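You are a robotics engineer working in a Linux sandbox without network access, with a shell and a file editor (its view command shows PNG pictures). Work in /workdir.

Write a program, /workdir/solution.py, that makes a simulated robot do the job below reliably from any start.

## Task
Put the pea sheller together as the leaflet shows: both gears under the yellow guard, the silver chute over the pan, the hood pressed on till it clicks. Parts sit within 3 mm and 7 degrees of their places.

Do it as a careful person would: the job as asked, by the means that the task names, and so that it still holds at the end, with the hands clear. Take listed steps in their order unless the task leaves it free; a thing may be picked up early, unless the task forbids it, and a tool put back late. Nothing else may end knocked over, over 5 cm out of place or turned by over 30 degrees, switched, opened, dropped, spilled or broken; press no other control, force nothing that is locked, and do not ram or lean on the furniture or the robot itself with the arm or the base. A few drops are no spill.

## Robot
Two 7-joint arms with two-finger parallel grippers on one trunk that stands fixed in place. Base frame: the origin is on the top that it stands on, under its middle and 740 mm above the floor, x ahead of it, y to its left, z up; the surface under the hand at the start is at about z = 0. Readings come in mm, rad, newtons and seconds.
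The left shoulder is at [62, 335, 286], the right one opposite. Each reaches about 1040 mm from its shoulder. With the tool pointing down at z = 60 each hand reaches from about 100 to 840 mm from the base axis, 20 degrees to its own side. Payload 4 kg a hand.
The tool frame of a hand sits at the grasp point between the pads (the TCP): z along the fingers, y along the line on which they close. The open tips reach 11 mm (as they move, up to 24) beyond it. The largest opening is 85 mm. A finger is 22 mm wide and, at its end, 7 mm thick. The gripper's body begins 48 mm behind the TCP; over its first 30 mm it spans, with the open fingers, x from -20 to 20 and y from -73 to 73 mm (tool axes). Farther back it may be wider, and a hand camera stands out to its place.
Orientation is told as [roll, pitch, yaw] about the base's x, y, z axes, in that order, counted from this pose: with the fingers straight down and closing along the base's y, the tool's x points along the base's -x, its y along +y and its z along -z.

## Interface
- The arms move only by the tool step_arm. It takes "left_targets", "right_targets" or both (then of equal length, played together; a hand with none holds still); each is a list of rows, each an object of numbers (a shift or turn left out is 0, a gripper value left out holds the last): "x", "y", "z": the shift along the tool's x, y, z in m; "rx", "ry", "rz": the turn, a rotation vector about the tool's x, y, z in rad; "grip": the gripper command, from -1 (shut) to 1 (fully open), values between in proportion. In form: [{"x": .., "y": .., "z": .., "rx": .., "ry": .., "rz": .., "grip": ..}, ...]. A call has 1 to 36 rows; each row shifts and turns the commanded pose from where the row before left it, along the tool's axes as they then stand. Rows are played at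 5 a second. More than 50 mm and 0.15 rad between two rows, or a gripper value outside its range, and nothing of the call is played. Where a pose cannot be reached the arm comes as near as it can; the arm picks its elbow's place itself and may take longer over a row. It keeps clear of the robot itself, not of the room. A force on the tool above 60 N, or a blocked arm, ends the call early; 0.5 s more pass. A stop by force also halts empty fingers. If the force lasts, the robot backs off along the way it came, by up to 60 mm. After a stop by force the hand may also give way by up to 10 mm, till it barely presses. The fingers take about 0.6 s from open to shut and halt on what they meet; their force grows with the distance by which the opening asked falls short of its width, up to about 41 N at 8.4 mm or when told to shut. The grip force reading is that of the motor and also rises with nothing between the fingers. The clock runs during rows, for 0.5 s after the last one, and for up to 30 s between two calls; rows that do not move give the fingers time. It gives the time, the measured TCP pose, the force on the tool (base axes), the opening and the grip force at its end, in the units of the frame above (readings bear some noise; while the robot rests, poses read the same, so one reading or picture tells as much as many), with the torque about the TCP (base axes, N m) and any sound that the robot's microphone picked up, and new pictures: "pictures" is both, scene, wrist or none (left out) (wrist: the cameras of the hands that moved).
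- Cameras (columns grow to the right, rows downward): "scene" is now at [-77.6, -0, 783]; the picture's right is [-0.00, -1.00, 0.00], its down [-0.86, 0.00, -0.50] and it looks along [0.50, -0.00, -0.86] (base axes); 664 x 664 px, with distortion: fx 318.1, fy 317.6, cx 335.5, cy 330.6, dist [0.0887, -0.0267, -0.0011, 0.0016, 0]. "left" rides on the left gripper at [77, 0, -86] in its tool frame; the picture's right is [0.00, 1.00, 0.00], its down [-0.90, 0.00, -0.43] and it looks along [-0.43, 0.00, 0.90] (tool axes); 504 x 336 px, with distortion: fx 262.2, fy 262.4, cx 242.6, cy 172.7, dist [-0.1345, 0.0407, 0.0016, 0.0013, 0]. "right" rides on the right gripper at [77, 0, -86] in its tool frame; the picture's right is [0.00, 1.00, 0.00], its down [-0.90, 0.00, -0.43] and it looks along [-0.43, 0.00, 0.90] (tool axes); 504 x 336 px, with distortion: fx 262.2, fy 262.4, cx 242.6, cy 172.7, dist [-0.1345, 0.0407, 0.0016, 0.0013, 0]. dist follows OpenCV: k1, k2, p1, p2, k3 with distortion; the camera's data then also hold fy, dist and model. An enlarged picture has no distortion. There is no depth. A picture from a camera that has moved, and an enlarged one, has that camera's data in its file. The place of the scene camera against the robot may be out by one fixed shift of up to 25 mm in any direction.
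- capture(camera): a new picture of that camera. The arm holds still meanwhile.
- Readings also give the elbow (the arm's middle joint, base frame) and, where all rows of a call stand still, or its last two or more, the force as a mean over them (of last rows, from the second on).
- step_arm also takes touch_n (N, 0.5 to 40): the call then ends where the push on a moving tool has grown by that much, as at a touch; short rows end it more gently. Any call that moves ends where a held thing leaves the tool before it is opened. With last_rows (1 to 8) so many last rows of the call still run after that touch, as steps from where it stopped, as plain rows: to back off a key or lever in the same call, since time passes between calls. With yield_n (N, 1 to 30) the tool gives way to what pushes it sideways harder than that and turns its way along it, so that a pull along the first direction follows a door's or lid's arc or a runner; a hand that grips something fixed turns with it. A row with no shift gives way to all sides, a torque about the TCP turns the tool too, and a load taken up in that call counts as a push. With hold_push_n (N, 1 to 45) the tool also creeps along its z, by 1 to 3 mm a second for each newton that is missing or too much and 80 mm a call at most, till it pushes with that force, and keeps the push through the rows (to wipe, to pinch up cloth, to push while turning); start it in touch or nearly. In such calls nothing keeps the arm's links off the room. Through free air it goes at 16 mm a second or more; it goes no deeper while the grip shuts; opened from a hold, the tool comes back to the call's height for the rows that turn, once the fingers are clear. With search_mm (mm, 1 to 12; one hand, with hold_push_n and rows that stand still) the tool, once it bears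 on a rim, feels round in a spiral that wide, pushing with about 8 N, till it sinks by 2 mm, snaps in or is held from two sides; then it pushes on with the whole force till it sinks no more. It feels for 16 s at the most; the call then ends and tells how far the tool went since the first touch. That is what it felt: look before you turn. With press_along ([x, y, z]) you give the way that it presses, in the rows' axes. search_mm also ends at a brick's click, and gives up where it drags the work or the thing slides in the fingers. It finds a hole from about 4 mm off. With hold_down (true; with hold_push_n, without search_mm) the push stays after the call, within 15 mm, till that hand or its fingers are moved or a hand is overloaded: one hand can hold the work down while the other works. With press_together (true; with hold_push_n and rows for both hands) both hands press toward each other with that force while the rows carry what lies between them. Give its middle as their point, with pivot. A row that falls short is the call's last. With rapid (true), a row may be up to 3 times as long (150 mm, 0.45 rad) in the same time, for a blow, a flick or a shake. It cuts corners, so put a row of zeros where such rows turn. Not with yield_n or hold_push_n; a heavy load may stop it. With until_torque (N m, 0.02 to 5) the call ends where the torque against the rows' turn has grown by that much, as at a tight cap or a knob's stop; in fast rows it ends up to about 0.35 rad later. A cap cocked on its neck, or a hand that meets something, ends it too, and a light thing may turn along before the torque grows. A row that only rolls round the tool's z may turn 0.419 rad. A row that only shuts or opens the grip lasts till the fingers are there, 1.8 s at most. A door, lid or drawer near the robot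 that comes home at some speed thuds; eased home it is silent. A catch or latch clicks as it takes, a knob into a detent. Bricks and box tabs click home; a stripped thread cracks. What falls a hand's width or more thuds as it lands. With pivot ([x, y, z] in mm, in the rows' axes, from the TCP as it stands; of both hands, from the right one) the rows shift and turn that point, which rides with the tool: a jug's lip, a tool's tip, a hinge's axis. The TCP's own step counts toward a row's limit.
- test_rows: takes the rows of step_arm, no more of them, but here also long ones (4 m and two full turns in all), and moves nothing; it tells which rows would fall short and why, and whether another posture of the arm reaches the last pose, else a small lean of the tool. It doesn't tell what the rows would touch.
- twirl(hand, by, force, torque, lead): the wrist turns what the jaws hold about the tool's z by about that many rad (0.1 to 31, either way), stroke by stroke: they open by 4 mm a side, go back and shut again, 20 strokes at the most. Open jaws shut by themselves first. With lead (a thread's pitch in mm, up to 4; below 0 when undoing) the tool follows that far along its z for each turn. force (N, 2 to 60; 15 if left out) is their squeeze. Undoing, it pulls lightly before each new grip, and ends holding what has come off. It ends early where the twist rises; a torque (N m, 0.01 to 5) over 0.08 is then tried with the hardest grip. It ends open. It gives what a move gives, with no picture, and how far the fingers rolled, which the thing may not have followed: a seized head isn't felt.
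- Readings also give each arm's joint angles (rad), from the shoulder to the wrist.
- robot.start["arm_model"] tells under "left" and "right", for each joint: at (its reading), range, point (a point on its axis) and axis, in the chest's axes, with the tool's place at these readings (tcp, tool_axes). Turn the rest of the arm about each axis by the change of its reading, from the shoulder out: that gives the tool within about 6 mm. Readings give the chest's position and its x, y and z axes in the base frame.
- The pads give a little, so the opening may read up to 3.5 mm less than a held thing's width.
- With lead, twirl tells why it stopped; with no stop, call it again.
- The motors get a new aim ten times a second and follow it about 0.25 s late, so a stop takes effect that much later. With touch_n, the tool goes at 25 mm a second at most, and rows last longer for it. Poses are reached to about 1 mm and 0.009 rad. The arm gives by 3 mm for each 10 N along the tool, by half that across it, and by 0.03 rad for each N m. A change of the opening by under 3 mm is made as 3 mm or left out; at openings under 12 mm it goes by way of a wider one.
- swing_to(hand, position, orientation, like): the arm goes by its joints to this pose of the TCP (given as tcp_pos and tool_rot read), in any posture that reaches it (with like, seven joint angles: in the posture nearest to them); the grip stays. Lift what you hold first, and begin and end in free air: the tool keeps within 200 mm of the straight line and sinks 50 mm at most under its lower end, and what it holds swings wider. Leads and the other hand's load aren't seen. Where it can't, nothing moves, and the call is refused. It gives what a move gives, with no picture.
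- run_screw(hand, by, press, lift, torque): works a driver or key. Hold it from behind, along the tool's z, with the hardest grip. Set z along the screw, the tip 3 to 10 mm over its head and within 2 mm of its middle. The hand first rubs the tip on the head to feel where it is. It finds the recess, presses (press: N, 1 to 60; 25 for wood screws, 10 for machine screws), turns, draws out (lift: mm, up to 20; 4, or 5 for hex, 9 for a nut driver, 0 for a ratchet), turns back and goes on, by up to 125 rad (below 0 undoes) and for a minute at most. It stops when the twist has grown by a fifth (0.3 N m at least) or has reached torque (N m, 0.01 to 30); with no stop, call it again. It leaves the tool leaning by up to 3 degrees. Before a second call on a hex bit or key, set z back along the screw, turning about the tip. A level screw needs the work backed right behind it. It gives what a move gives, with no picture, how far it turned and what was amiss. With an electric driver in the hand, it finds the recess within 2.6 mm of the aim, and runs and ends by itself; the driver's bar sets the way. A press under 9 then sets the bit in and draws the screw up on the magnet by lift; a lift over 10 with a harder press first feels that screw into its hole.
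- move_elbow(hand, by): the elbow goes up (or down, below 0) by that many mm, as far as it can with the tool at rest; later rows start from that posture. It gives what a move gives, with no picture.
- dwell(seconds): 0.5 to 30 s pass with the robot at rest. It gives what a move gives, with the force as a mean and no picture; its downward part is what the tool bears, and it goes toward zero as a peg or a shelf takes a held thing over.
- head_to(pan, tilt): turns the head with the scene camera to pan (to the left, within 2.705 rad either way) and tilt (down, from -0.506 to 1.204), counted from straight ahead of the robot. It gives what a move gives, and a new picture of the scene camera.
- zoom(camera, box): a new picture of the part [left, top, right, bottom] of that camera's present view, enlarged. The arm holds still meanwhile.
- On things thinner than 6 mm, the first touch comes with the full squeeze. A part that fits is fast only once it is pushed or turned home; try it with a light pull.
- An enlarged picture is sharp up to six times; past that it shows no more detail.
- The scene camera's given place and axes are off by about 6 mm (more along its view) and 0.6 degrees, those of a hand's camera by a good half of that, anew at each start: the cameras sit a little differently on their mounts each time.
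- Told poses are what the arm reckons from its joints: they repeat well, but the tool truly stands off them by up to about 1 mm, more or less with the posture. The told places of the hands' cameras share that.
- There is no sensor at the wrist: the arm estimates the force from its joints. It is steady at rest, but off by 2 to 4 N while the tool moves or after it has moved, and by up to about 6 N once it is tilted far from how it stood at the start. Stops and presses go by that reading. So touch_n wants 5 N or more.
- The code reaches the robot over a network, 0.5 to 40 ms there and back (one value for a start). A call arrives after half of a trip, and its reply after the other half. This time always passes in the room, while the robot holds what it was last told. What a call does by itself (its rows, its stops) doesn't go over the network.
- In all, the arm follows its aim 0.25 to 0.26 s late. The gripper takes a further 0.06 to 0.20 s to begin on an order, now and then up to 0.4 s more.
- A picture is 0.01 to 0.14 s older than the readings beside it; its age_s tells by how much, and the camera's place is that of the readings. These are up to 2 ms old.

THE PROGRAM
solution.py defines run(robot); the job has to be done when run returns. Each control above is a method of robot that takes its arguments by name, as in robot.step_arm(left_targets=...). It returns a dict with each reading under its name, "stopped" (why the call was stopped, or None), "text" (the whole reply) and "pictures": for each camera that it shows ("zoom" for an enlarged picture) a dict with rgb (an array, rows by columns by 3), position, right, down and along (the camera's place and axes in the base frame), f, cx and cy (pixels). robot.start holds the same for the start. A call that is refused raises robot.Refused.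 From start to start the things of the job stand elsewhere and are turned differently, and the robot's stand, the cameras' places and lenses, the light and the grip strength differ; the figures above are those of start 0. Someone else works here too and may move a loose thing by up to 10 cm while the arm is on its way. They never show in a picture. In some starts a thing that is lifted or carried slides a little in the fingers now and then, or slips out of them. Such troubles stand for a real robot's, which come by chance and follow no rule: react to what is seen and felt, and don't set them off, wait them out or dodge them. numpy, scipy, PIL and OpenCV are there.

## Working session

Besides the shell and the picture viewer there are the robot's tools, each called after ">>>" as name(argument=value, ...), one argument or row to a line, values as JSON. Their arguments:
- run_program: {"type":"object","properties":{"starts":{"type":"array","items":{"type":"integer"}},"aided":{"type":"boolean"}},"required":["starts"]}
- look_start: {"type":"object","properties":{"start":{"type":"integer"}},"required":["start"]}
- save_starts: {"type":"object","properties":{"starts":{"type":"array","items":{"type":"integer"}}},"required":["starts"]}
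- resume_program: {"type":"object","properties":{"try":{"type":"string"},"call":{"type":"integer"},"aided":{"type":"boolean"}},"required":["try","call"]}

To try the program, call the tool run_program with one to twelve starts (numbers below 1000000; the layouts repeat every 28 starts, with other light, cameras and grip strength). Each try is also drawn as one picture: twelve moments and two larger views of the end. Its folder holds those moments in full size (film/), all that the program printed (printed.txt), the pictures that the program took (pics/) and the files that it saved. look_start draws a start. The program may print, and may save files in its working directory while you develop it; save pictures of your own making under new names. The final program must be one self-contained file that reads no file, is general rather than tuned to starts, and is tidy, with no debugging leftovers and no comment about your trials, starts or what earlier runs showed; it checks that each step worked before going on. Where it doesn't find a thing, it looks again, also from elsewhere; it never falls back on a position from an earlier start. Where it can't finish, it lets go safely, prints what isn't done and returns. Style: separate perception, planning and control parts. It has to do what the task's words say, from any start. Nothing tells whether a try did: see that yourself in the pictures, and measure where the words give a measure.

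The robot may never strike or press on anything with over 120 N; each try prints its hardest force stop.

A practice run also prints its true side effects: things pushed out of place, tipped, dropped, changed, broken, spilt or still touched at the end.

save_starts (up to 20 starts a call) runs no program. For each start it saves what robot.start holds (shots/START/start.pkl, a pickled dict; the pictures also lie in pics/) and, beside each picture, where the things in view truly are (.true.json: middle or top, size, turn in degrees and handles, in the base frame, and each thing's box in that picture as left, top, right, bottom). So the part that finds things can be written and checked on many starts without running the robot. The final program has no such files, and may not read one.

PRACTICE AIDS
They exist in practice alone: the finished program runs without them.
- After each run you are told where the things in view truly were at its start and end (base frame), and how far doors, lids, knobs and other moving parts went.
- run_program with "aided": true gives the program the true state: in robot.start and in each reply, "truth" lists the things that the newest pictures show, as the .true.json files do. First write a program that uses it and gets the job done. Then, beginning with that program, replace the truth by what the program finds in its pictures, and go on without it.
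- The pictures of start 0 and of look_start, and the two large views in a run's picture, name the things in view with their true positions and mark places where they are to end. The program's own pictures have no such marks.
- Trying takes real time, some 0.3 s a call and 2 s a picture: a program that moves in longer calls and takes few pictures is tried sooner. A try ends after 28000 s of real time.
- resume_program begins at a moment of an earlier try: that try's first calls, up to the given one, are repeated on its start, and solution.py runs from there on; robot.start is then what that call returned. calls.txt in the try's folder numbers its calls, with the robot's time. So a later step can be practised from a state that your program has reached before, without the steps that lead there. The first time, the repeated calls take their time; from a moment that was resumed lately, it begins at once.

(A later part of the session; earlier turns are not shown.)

>>> run_program(
  starts=[34,38,39,43,45,46,47,50,54,55,57,61],
  aided=true,
)

```text
start 34: the program ran to its end; ended at 247 s after 163 calls; force stops 0; side effects: none; picture: runs/017_start34/film.png
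truly, at the start (base frame, mm): pea pan middle [498.0, -290.0, 17.0], turned -84.0 degrees; bronze bearing middle [170.0, -44.0, 7.0], turned -110.0 degrees; bronze bearing middle [474.0, -204.0, 7.0], turned -156.0 degrees; nylon bearing middle [183.0, -206.0, 13.0], turned 82.0 degrees; nylon bearing middle [468.0, 152.0, 13.0], turned 126.0 degrees; pressure block middle [193.0, 162.0, 10.0], turned 127.0 degrees; pressure block middle [324.0, -190.0, 10.0], turned 38.0 degrees; crank roller middle [760.0, -95.0, 11.0], turned -1.0 degrees; plain roller middle [453.0, 61.0, 13.0], turned -2.0 degrees; feed chute middle [51.0, -190.0, 23.0], turned -77.0 degrees; hull chute middle [314.0, -24.0, 18.0], turned -162.0 degrees; gear guard middle [196.0, -97.0, 38.0], turned 106.0 degrees; roller hood middle [751.0, -309.0, 16.0], turned 150.0 degrees; roller rest middle [740.0, -10.0, 14.0], turned 0.0 degrees; leaflet middle [796.0, 213.0, 133.0], turned 6.0 degrees
truly, at the end (base frame, mm): pea pan middle [490.0, -97.0, 35.0], turned 0.0 degrees; bronze bearing middle [422.0, -29.0, 83.0], turned 173.0 degrees; bronze bearing middle [513.0, 98.0, 7.0], turned -165.0 degrees; nylon bearing middle [183.0, -206.0, 13.0], turned 82.0 degrees; nylon bearing middle [468.0, 152.0, 13.0], turned 126.0 degrees; pressure block middle [193.0, 162.0, 10.0], turned 127.0 degrees; pressure block middle [324.0, -190.0, 10.0], turned 38.0 degrees; crank roller middle [760.0, -95.0, 11.0], turned -1.0 degrees; plain roller middle [453.0, 73.0, 13.0], turned -1.0 degrees; feed chute middle [51.0, -190.0, 23.0], turned -77.0 degrees; hull chute middle [314.0, -24.0, 18.0], turned -162.0 degrees; gear guard middle [196.0, -97.0, 38.0], turned 106.0 degrees; roller hood middle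 [751.0, -309.0, 16.0], turned 150.0 degrees

start 38: the program ran to its end; ended at 536 s after 332 calls; force stops 0; side effects: none; picture: runs/017_start38/film.png
truly, at the start (base frame, mm): pea pan middle [551.0, -242.0, 17.0], turned -46.0 degrees; bronze bearing middle [325.0, 68.0, 7.0], turned 128.0 degrees; bronze bearing middle [126.0, 84.0, 7.0], turned -106.0 degrees; nylon bearing middle [198.0, 100.0, 13.0], turned 22.0 degrees; nylon bearing middle [30.0, -228.0, 13.0], turned -113.0 degrees; pressure block middle [293.0, 4.0, 10.0], turned 111.0 degrees; pressure block middle [123.0, -175.0, 10.0], turned -1.0 degrees; crank roller middle [755.0, -193.0, 11.0], turned -9.0 degrees; plain roller middle [634.0, 67.0, 13.0], turned 149.0 degrees; feed chute middle [369.0, -235.0, 23.0], turned -91.0 degrees; hull chute middle [182.0, -44.0, 18.0], turned 2.0 degrees; gear guard middle [490.0, 128.0, 38.0], turned -57.0 degrees; roller hood middle [998.0, -75.0, 16.0], turned -70.0 degrees
truly, at the end (base frame, mm): pea pan middle [491.0, -97.0, 35.0], turned 0.0 degrees; bronze bearing middle [444.0, -30.0, 93.0], turned -180.0 degrees; bronze bearing middle [536.0, -30.0, 93.0], turned -180.0 degrees; nylon bearing middle [444.0, -30.0, 113.0], turned 0.0 degrees; nylon bearing middle [536.0, -30.0, 113.0], turned -180.0 degrees; pressure block middle [444.0, -30.0, 137.0], turned 180.0 degrees; crank roller middle [506.0, -30.0, 74.0], turned 0.0 degrees; plain roller middle [482.0, -31.0, 126.0], turned 0.0 degrees; feed chute middle [490.0, -85.0, 107.0], turned 0.0 degrees; hull chute middle [491.0, 25.0, 102.0], turned 0.0 degrees; gear guard middle [419.0, -30.0, 110.0], turned 0.0 degrees; roller hood middle [490.0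, -30.0, 154.0], turned 0.0 degrees

start 39: the program ran to its end; ended at 527 s after 275 calls; force stops 0; side effects: none; picture: runs/017_start39/film.png
truly, at the start (base frame, mm): pea pan middle [678.0, 106.0, 17.0], turned -105.0 degrees; bronze bearing middle [513.0, -319.0, 7.0], turned 21.0 degrees; bronze bearing middle [328.0, 59.0, 7.0], turned -35.0 degrees; nylon bearing middle [195.0, -130.0, 13.0], turned 71.0 degrees; nylon bearing middle [137.0, -74.0, 13.0], turned -171.0 degrees; pressure block middle [492.0, -263.0, 10.0], turned 162.0 degrees; pressure block middle [270.0, -173.0, 10.0], turned 12.0 degrees; crank roller middle [744.0, -121.0, 11.0], turned -16.0 degrees; plain roller middle [450.0, 92.0, 13.0], turned -150.0 degrees; feed chute middle [257.0, -23.0, 23.0], turned 84.0 degrees; hull chute middle [121.0, 87.0, 18.0], turned 34.0 degrees; gear guard middle [264.0, 114.0, 38.0], turned 24.0 degrees; roller hood middle [888.0, 50.0, 16.0], turned 142.0 degrees
truly, at the end (base frame, mm): pea pan middle [490.0, -98.0, 35.0], turned 180.0 degrees; bronze bearing middle [444.0, -30.0, 93.0], turned 0.0 degrees; bronze bearing middle [536.0, -30.0, 93.0], turned 0.0 degrees; nylon bearing middle [195.0, -130.0, 13.0], turned 71.0 degrees; nylon bearing middle [483.0, -108.0, 32.0], turned -70.0 degrees; pressure block middle [492.0, -263.0, 10.0], turned 162.0 degrees; pressure block middle [270.0, -173.0, 10.0], turned 12.0 degrees; crank roller middle [508.0, -30.0, 74.0], turned 0.0 degrees; plain roller middle [450.0, 92.0, 13.0], turned -150.0 degrees; feed chute middle [257.0, -23.0, 23.0], turned 84.0 degrees; hull chute middle [121.0, 87.0, 18.0], turned 34.0 degrees; gear guard middle [264.0, 114.0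, 38.0], turned 24.0 degrees; roller hood middle [888.0, 50.0, 16.0], turned 142.0 degrees

start 43: the program ran to its end; ended at 739 s after 507 calls; force stops 0; side effects: none; picture: runs/017_start43/film.png
truly, at the start (base frame, mm): pea pan middle [689.0, -196.0, 17.0], turned -180.0 degrees; bronze bearing middle [311.0, -68.0, 7.0], turned 27.0 degrees; bronze bearing middle [288.0, -145.0, 7.0], turned -154.0 degrees; nylon bearing middle [599.0, -195.0, 13.0], turned -38.0 degrees; nylon bearing middle [411.0, 192.0, 13.0], turned 145.0 degrees; pressure block middle [477.0, 95.0, 10.0], turned 96.0 degrees; pressure block middle [261.0, -27.0, 10.0], turned -119.0 degrees; crank roller middle [856.0, -134.0, 11.0], turned -13.0 degrees; plain roller middle [777.0, 30.0, 13.0], turned -177.0 degrees; feed chute middle [270.0, 259.0, 23.0], turned 155.0 degrees; hull chute middle [184.0, 122.0, 18.0], turned -69.0 degrees; gear guard middle [392.0, -247.0, 38.0], turned -175.0 degrees; roller hood middle [930.0, -24.0, 16.0], turned 5.0 degrees
truly, at the end (base frame, mm): pea pan middle [491.0, -97.0, 35.0], turned -180.0 degrees; bronze bearing middle [444.0, -29.0, 93.0], turned 0.0 degrees; bronze bearing middle [536.0, -30.0, 93.0], turned -180.0 degrees; nylon bearing middle [536.0, -30.0, 113.0], turned 0.0 degrees; nylon bearing middle [444.0, -30.0, 113.0], turned 180.0 degrees; pressure block middle [315.0, -41.0, 10.0], turned 120.0 degrees; pressure block middle [444.0, -29.0, 140.0], turned -180.0 degrees; crank roller middle [507.0, -30.0, 74.0], turned 0.0 degrees; plain roller middle [483.0, -30.0, 126.0], turned 0.0 degrees; feed chute middle [270.0, 259.0, 23.0], turned 155.0 degrees; hull chute middle [184.0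, 122.0, 18.0], turned -69.0 degrees; gear guard middle [390.0, -250.0, 38.0], turned -171.0 degrees; roller hood middle [930.0, -24.0, 16.0], turned 5.0 degrees

start 45: the program ran to its end; ended at 1573 s after 906 calls; force stops 0; side effects: none; picture: runs/017_start45/film.png
truly, at the start (base frame, mm): pea pan middle [845.0, 114.0, 17.0], turned -168.0 degrees; bronze bearing middle [463.0, 123.0, 7.0], turned -66.0 degrees; bronze bearing middle [348.0, -336.0, 7.0], turned 148.0 degrees; nylon bearing middle [351.0, -228.0, 13.0], turned 95.0 degrees; nylon bearing middle [183.0, 45.0, 13.0], turned 118.0 degrees; pressure block middle [567.0, -242.0, 10.0], turned -84.0 degrees; pressure block middle [449.0, -245.0, 10.0], turned -43.0 degrees; crank roller middle [867.0, -151.0, 11.0], turned -27.0 degrees; plain roller middle [691.0, -171.0, 13.0], turned 76.0 degrees; feed chute middle [56.0, -137.0, 23.0], turned 37.0 degrees; hull chute middle [221.0, -44.0, 18.0], turned 5.0 degrees; gear guard middle [398.0, 122.0, 38.0], turned -167.0 degrees; roller hood middle [691.0, 97.0, 16.0], turned 46.0 degrees
truly, at the end (base frame, mm): pea pan middle [490.0, -98.0, 35.0], turned -179.0 degrees; bronze bearing middle [444.0, -30.0, 93.0], turned 0.0 degrees; bronze bearing middle [536.0, -30.0, 93.0], turned -180.0 degrees; nylon bearing middle [536.0, -30.0, 113.0], turned -180.0 degrees; nylon bearing middle [444.0, -30.0, 113.0], turned 180.0 degrees; pressure block middle [808.0, 171.0, 10.0], turned -68.0 degrees; pressure block middle [444.0, -31.0, 148.0], turned 0.0 degrees; crank roller middle [507.0, -30.0, 74.0], turned 0.0 degrees; plain roller middle [481.0, -30.0, 126.0], turned 0.0 degrees; feed chute middle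 [139.0, 64.0, 23.0], turned 60.0 degrees; hull chute middle [221.0, -44.0, 18.0], turned 5.0 degrees; gear guard middle [398.0, 122.0, 38.0], turned -167.0 degrees; roller hood middle [593.0, 101.0, 16.0], turned 0.0 degrees

start 46: the program ran to its end; ended at 567 s after 364 calls; force stops 0; side effects: none; picture: runs/017_start46/film.png
truly, at the start (base frame, mm): pea pan middle [511.0, 105.0, 17.0], turned 60.0 degrees; bronze bearing middle [263.0, 34.0, 7.0], turned -41.0 degrees; bronze bearing middle [390.0, 240.0, 7.0], turned 140.0 degrees; nylon bearing middle [421.0, 132.0, 13.0], turned -145.0 degrees; nylon bearing middle [349.0, -55.0, 13.0], turned -157.0 degrees; pressure block middle [153.0, 83.0, 10.0], turned 140.0 degrees; pressure block middle [372.0, 83.0, 10.0], turned -159.0 degrees; crank roller middle [751.0, -153.0, 11.0], turned -34.0 degrees; plain roller middle [919.0, -24.0, 13.0], turned -158.0 degrees; feed chute middle [230.0, -312.0, 23.0], turned 73.0 degrees; hull chute middle [189.0, -55.0, 18.0], turned -11.0 degrees; gear guard middle [239.0, 150.0, 38.0], turned 120.0 degrees; roller hood middle [778.0, 90.0, 16.0], turned -90.0 degrees
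truly, at the end (base frame, mm): pea pan middle [491.0, -98.0, 35.0], turned 0.0 degrees; bronze bearing middle [536.0, -30.0, 93.0], turned 0.0 degrees; bronze bearing middle [444.0, -30.0, 93.0], turned -179.0 degrees; nylon bearing middle [444.0, -30.0, 113.0], turned -179.0 degrees; nylon bearing middle [536.0, -30.0, 113.0], turned 179.0 degrees; pressure block middle [444.0, -30.0, 137.0], turned -179.0 degrees; crank roller middle [507.0, -30.0, 74.0], turned 0.0 degrees; plain roller middle [482.0, -30.0, 126.0], turned -1.0 degrees; feed chute middle [489.0, -85.0, 107.0], turned 0.0 degrees; hull chute middle [490.0, 25.0, 102.0], turned 0.0 degrees; gear guard middle [418.0, -30.0, 110.0], turned 0.0 degrees; roller hood middle [490.0, -30.0, 154.0], turned 0.0 degrees

start 47: the program ran to its end; ended at 226 s after 154 calls; force stops 0; side effects: none; picture: runs/017_start47/film.png
truly, at the start (base frame, mm): pea pan middle [639.0, -235.0, 17.0], turned -88.0 degrees; bronze bearing middle [271.0, -180.0, 7.0], turned 177.0 degrees; bronze bearing middle [325.0, -192.0, 7.0], turned 23.0 degrees; nylon bearing middle [301.0, 44.0, 13.0], turned 83.0 degrees; nylon bearing middle [154.0, -203.0, 13.0], turned 0.0 degrees; pressure block middle [130.0, -289.0, 10.0], turned 39.0 degrees; pressure block middle [483.0, 109.0, 10.0], turned -109.0 degrees; crank roller middle [851.0, -145.0, 11.0], turned 9.0 degrees; plain roller middle [824.0, 37.0, 13.0], turned -162.0 degrees; feed chute middle [99.0, 80.0, 23.0], turned 83.0 degrees; hull chute middle [275.0, -41.0, 18.0], turned -87.0 degrees; gear guard middle [175.0, 37.0, 38.0], turned 167.0 degrees; roller hood middle [656.0, 99.0, 16.0], turned 2.0 degrees
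truly, at the end (base frame, mm): pea pan middle [490.0, -99.0, 35.0], turned 0.0 degrees; bronze bearing middle [350.0, -134.0, 7.0], turned 176.0 degrees; bronze bearing middle [444.0, -30.0, 93.0], turned 0.0 degrees; nylon bearing middle [301.0, 44.0, 13.0], turned 83.0 degrees; nylon bearing middle [154.0, -203.0, 13.0], turned 0.0 degrees; pressure block middle [130.0, -289.0, 10.0], turned 39.0 degrees; pressure block middle [483.0, 109.0, 10.0], turned -109.0 degrees; crank roller middle [851.0, -145.0, 11.0], turned 9.0 degrees; plain roller middle [824.0, 37.0, 13.0], turned -162.0 degrees; feed chute middle [99.0, 80.0, 23.0], turned 83.0 degrees; hull chute middle [275.0, -41.0, 18.0], turned -87.0 degrees; gear guard middle [175.0, 37.0, 38.0], turned 167.0 degrees; roller hood middle [656.0, 99.0, 16.0], turned 2.0 degrees

start 50: the program ran to its end; ended at 1257 s after 1096 calls; force stops 0; side effects: sheller idler on the floor; picture: runs/017_start50/film.png
truly, at the start (base frame, mm): pea pan middle [429.0, -244.0, 17.0], turned 15.0 degrees; bronze bearing middle [310.0, 48.0, 7.0], turned 53.0 degrees; bronze bearing middle [296.0, 246.0, 7.0], turned 150.0 degrees; nylon bearing middle [310.0, -23.0, 13.0], turned 154.0 degrees; nylon bearing middle [254.0, 80.0, 13.0], turned -31.0 degrees; pressure block middle [453.0, 128.0, 10.0], turned -171.0 degrees; pressure block middle [368.0, 158.0, 10.0], turned -13.0 degrees; crank roller middle [758.0, -133.0, 11.0], turned -1.0 degrees; plain roller middle [605.0, -221.0, 13.0], turned 82.0 degrees; feed chute middle [188.0, -87.0, 23.0], turned 26.0 degrees; hull chute middle [249.0, -274.0, 18.0], turned -152.0 degrees; gear guard middle [92.0, -55.0, 38.0], turned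 175.0 degrees; roller hood middle [867.0, 94.0, 16.0], turned -152.0 degrees
truly, at the end (base frame, mm): pea pan middle [490.0, -97.0, 35.0], turned 0.0 degrees; bronze bearing middle [444.0, -30.0, 93.0], turned 0.0 degrees; bronze bearing middle [536.0, -30.0, 93.0], turned -180.0 degrees; nylon bearing middle [536.0, -30.0, 113.0], turned -180.0 degrees; nylon bearing middle [444.0, -30.0, 113.0], turned 0.0 degrees; pressure block middle [453.0, 128.0, 10.0], turned -171.0 degrees; pressure block middle [368.0, 158.0, 10.0], turned -13.0 degrees; crank roller middle [508.0, -30.0, 74.0], turned 0.0 degrees; plain roller middle [1316.0, -691.0, -727.0], turned 34.0 degrees; feed chute middle [188.0, -87.0, 23.0], turned 26.0 degrees; hull chute middle [249.0, -274.0, 18.0], turned -152.0 degrees; gear guard middle [92.0, -55.0, 38.0], turned 175.0 degrees; roller hood middle [867.0, 94.0, 16.0], turned -152.0 degrees

start 54: the program ran to its end; ended at 846 s after 475 calls; force stops 0; side effects: none; picture: runs/017_start54/film.png
truly, at the start (base frame, mm): pea pan middle [354.0, -206.0, 17.0], turned 0.0 degrees; bronze bearing middle [536.0, -198.0, 7.0], turned -134.0 degrees; bronze bearing middle [319.0, 8.0, 7.0], turned 75.0 degrees; nylon bearing middle [337.0, 206.0, 13.0], turned 43.0 degrees; nylon bearing middle [282.0, 69.0, 13.0], turned 81.0 degrees; pressure block middle [190.0, -43.0, 10.0], turned -17.0 degrees; pressure block middle [540.0, 78.0, 10.0], turned 91.0 degrees; crank roller middle [859.0, -128.0, 11.0], turned -7.0 degrees; plain roller middle [778.0, 114.0, 13.0], turned -103.0 degrees; feed chute middle [168.0, 203.0, 23.0], turned -63.0 degrees; hull chute middle [206.0, -296.0, 18.0], turned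 125.0 degrees; gear guard middle [274.0, -110.0, 38.0], turned -159.0 degrees; roller hood middle [660.0, -170.0, 16.0], turned 74.0 degrees
truly, at the end (base frame, mm): pea pan middle [490.0, -97.0, 35.0], turned 0.0 degrees; bronze bearing middle [444.0, -30.0, 93.0], turned 180.0 degrees; bronze bearing middle [536.0, -30.0, 93.0], turned 0.0 degrees; nylon bearing middle [444.0, -30.0, 113.0], turned -180.0 degrees; nylon bearing middle [536.0, -30.0, 113.0], turned -180.0 degrees; pressure block middle [444.0, -30.0, 140.0], turned -179.0 degrees; pressure block middle [536.0, -30.0, 137.0], turned 0.0 degrees; crank roller middle [506.0, -30.0, 74.0], turned 0.0 degrees; plain roller middle [481.0, -30.0, 126.0], turned 0.0 degrees; feed chute middle [491.0, -85.0, 107.0], turned 0.0 degrees; hull chute middle [490.0, 25.0, 102.0], turned 0.0 degrees; gear guard middle [419.0, -30.0, 110.0], turned 0.0 degrees; roller hood middle [490.0, -30.0, 155.0], turned 0.0 degrees

start 55: the program ran to its end; ended at 844 s after 496 calls; force stops 0; side effects: none; picture: runs/017_start55/film.png
truly, at the start (base frame, mm): pea pan middle [374.0, 154.0, 17.0], turned 55.0 degrees; bronze bearing middle [464.0, -287.0, 7.0], turned -58.0 degrees; bronze bearing middle [181.0, -131.0, 7.0], turned 109.0 degrees; nylon bearing middle [541.0, -205.0, 13.0], turned 93.0 degrees; nylon bearing middle [475.0, -225.0, 13.0], turned -98.0 degrees; pressure block middle [502.0, 120.0, 10.0], turned 135.0 degrees; pressure block middle [321.0, -1.0, 10.0], turned 55.0 degrees; crank roller middle [859.0, -209.0, 11.0], turned 3.0 degrees; plain roller middle [703.0, -179.0, 13.0], turned 100.0 degrees; feed chute middle [252.0, 226.0, 23.0], turned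 -174.0 degrees; hull chute middle [223.0, 98.0, 18.0], turned -95.0 degrees; gear guard middle [473.0, 63.0, 38.0], turned 106.0 degrees; roller hood middle [793.0, 97.0, 16.0], turned 22.0 degrees
truly, at the end (base frame, mm): pea pan middle [490.0, -99.0, 35.0], turned 0.0 degrees; bronze bearing middle [444.0, -30.0, 93.0], turned 0.0 degrees; bronze bearing middle [536.0, -30.0, 93.0], turned -180.0 degrees; nylon bearing middle [536.0, -30.0, 113.0], turned 179.0 degrees; nylon bearing middle [444.0, -30.0, 113.0], turned 179.0 degrees; pressure block middle [536.0, -30.0, 137.0], turned -180.0 degrees; pressure block middle [444.0, -30.0, 137.0], turned 0.0 degrees; plain roller middle [482.0, -30.0, 126.0], turned -1.0 degrees; feed chute middle [491.0, -85.0, 107.0], turned 0.0 degrees; hull chute middle [491.0, 25.0, 102.0], turned 0.0 degrees; gear guard middle [420.0, -25.0, 122.0], turned -4.0 degrees; roller hood middle [793.0, 97.0, 16.0], turned 22.0 degrees

start 57: the program ran to its end; ended at 821 s after 473 calls; force stops 0; side effects: none; picture: runs/017_start57/film.png
truly, at the start (base frame, mm): pea pan middle [307.0, 151.0, 17.0], turned -75.0 degrees; bronze bearing middle [342.0, -256.0, 7.0], turned -114.0 degrees; bronze bearing middle [132.0, -28.0, 7.0], turned -97.0 degrees; nylon bearing middle [228.0, -53.0, 13.0], turned -55.0 degrees; nylon bearing middle [525.0, -154.0, 13.0], turned 42.0 degrees; pressure block middle [139.0, -80.0, 10.0], turned -132.0 degrees; pressure block middle [284.0, -212.0, 10.0], turned -53.0 degrees; crank roller middle [675.0, -226.0, 11.0], turned 9.0 degrees; plain roller middle [543.0, -40.0, 13.0], turned -113.0 degrees; feed chute middle [62.0, -175.0, 23.0], turned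 -11.0 degrees; hull chute middle [28.0, 128.0, 18.0], turned 117.0 degrees; gear guard middle [196.0, 30.0, 38.0], turned 116.0 degrees; roller hood middle [851.0, -21.0, 16.0], turned 87.0 degrees; leaflet middle [621.0, 311.0, 133.0], turned 4.0 degrees
truly, at the end (base frame, mm): pea pan middle [391.0, -99.0, 35.0], turned 0.0 degrees; bronze bearing middle [344.0, -30.0, 93.0], turned 180.0 degrees; nylon bearing middle [344.0, -30.0, 113.0], turned 0.0 degrees; nylon bearing middle [436.0, -30.0, 113.0], turned 180.0 degrees; pressure block middle [436.0, -30.0, 137.0], turned 180.0 degrees; crank roller middle [407.0, -30.0, 74.0], turned 0.0 degrees; plain roller middle [382.0, -30.0, 126.0], turned 0.0 degrees; feed chute middle [389.0, -85.0, 107.0], turned 0.0 degrees; hull chute middle [389.0, 25.0, 102.0], turned 0.0 degrees; gear guard middle [319.0, -30.0, 110.0], turned 0.0 degrees; roller hood middle [390.0, -30.0, 154.0], turned -180.0 degrees

start 61: the program ran to its end; ended at 1142 s after 713 calls; force stops 0; side effects: none; picture: runs/017_start61/film.png
truly, at the start (base frame, mm): pea pan middle [521.0, -265.0, 17.0], turned -128.0 degrees; bronze bearing middle [326.0, 176.0, 7.0], turned 47.0 degrees; bronze bearing middle [309.0, 7.0, 7.0], turned -179.0 degrees; nylon bearing middle [516.0, 135.0, 13.0], turned 1.0 degrees; nylon bearing middle [225.0, -106.0, 13.0], turned -125.0 degrees; pressure block middle [569.0, 162.0, 10.0], turned -13.0 degrees; pressure block middle [178.0, 30.0, 10.0], turned -19.0 degrees; crank roller middle [845.0, -247.0, 11.0], turned 18.0 degrees; plain roller middle [756.0, 79.0, 13.0], turned 155.0 degrees; feed chute middle [357.0, -233.0, 23.0], turned 105.0 degrees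; hull chute middle [172.0, 175.0, 18.0], turned 22.0 degrees; gear guard middle [397.0, 66.0, 38.0], turned 67.0 degrees; roller hood middle [909.0, -11.0, 16.0], turned 32.0 degrees
truly, at the end (base frame, mm): pea pan middle [490.0, -97.0, 35.0], turned -180.0 degrees; bronze bearing middle [536.0, -30.0, 93.0], turned -180.0 degrees; bronze bearing middle [444.0, -30.0, 93.0], turned 179.0 degrees; nylon bearing middle [516.0, 135.0, 13.0], turned 1.0 degrees; nylon bearing middle [225.0, -106.0, 13.0], turned -125.0 degrees; pressure block middle [569.0, 162.0, 10.0], turned -13.0 degrees; pressure block middle [178.0, 30.0, 10.0], turned -19.0 degrees; crank roller middle [505.0, -34.0, 78.0], turned -3.0 degrees; plain roller middle [756.0, 79.0, 13.0], turned 155.0 degrees; feed chute middle [357.0, -233.0, 23.0], turned 105.0 degrees; hull chute middle [172.0, 175.0, 18.0], turned 22.0 degrees; gear guard middle [397.0, 66.0, 38.0], turned 67.0 degrees; roller hood middle [909.0, -11.0, 16.0], turned 32.0 degrees
```

```bash
cd /workdir && ls && wc -l src/*.py && cat dev/build.sh && python dev/sum.py 017 2>&1 | cut -c1-260 | head -150
```

```text
dev
pics
runs
shots
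solution.py
src
start0
view
    17 src/00_head.py
   255 src/10_geometry.py
   279 src/20_kit.py
   510 src/30_perception.py
   638 src/40_planning.py
   204 src/50_control.py
   548 src/60_job.py
  2451 total
# build.sh [debug [RESUME [LAST]]]
cd /workdir; cat src/*.py > solution.py
if [ -n "$1" ]; then printf "\nRESUME = ${2:-None}\nLAST = ${3:-None}\nDROPS = ${DROPS:-0}\n" >> solution.py; cat dev/debug.py >> solution.py; fi
python -c "import ast;ast.parse(open('/workdir/solution.py').read())" && wc -l solution.py
34: pea:r0 bro:r0 <thud> [PROVOKED bronze [-32. -87. 199.]]@69 [bronze bearing slipped out of fingers.]@70 face@70 bro:l11 <thud> [PROVOKED bronze [-74.   2. 201.]]@90 [bronze bearing slipped out of fingers.]@91 face@91 { the arm was blocked (upper arm on some
38: pea:r0 bro:l0 bro:r0 cra:r5 nyl:r0 nyl:l11*p1 nyl:r0 pla:l0 pre:l0x2 hul:r0 fee:r0 gea:l0 hoo:r55*p1 hoo:r0 probe@317 P15 P25 <snap> P35 way_out@330 DONE cpu 76 sim535.9
39: pea:l0 bro:r0 bro:l0 cra:r12 nyl:l0 [PROVOKED nylon  [-46.   0. 211.]]@128 [nylon bearing slipped out of fingers.]@129 face@129x2 inspect@147 face@147 [there is no way to take nylon bearing.]@152 inspect@159 face@159 [there is no way to take nylon bearing.
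43: pea:r0 bro:r0x2 cra:r22* cra:r5 nyl:l0 nyl:r0 pla:l22* pla:l0 pre:r0 <thud> [PROVOKED pressu [-69.   1. 205.]]@213 [pressure block slipped out of fingers.]@214 face@214 pre:l0 <thud> [pressure block slipped out of fingers.]@236 pre:l0 <thud> [PROVOKED pres
45: pea:l33p2 probe@56 bro:l0 [bronze bearing slipped out of fingers.]@68 bro:r0 [fingers did not close on bronze bearing.]@84 bro:l0x2 cra:r33* cra:r5 [crank roller slipped out of fingers.]@152 cra:l5 nyl:l0 nyl:r0 pla:r0 pre:r0 [PROVOKED pressu [-46.   0. 20
46: pea:r0 bro:l0x2 cra:r12 [fingers did not close on crank roller.]@105 cra:r5 nyl:l0 nyl:l11 pla:r44* pla:r0 pre:l0 pre:r0 hul:r0 fee:l0 probe@269 gea:r0 <thud> [PROVOKED gear g [-84.  12. 246.]]@284 [gear guard slipped out of fingers.]@285 face@285x2 gea:r4
47: pea:r0 [pea pan slipped out of fingers.]@51 pea:r0 [fingers did not close on pea pan.]@69 pea:r0 bro:r0 bro:l0 <thud> [bronze bearing slipped out of fingers.]@123 face@123 { the arm was blocked; the commanded pose is now th}@128 [left hand fell short of wh
50: pea:r0 bro:l0 bro:r0 cra:r12 nyl:l0 nyl:r0 pla:r0 <thud> [PROVOKED plain  [ 43. -80. 201.]]@162 [plain roller slipped out of fingers.]@163 face@163 <thud> face@173 lookx10 [no plain roller is to be found.]@252 face@258 lookx10 [no plain roller is to be fou
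54: pea:r0 bro:r0x2 cra:r22* cra:l5 nyl:l0 <thud> [PROVOKED nylon  [-82.  79. 211.]]@142 [nylon bearing slipped out of fingers.]@143 face@143 pea:r6 nyl:l0x2 <thud> [PROVOKED nylon  [-39.  33. 211.]]@206 [nylon bearing slipped out of fingers.]@207 face@207x2 n
55: pea:l0 bro:r0 bro:l0 cra:r22* cra:r12 nyl:r0x2 pla:r0 pre:r0 pre:l0 hul:r0 fee:r0 gea:l11 <thud> [PROVOKED gear g [-69.   0. 229.]]@266 [gear guard slipped out of fingers.]@267 face@267x2 [gear guard is not where it was seen.]@292 face@298 gea:l33* [finger
57: pea:l0 bro:r0x2 cra:r5 nyl:r0x2 <thud> [PROVOKED nylon  [ 46.   0. 200.]]@140 [nylon bearing slipped out of fingers.]@141 face@141x2 nyl:r44* nyl:r0 <thud> [PROVOKED nylon  [ 48.  17. 211.]]@187 [nylon bearing slipped out of fingers.]@188 face@188x2 nyl:l3
61: pea:r0 bro:r0 bro:l0 <thud> [PROVOKED bronze [ 20.  25. 199.]]@88 [bronze bearing slipped out of fingers.]@89 face@89x2 bro:l33* [PROVOKED bronze [ 36.  69. 115.]]@118 [bronze bearing slipped out of fingers.]@119 face@119 { the arm was blocked; the command
```

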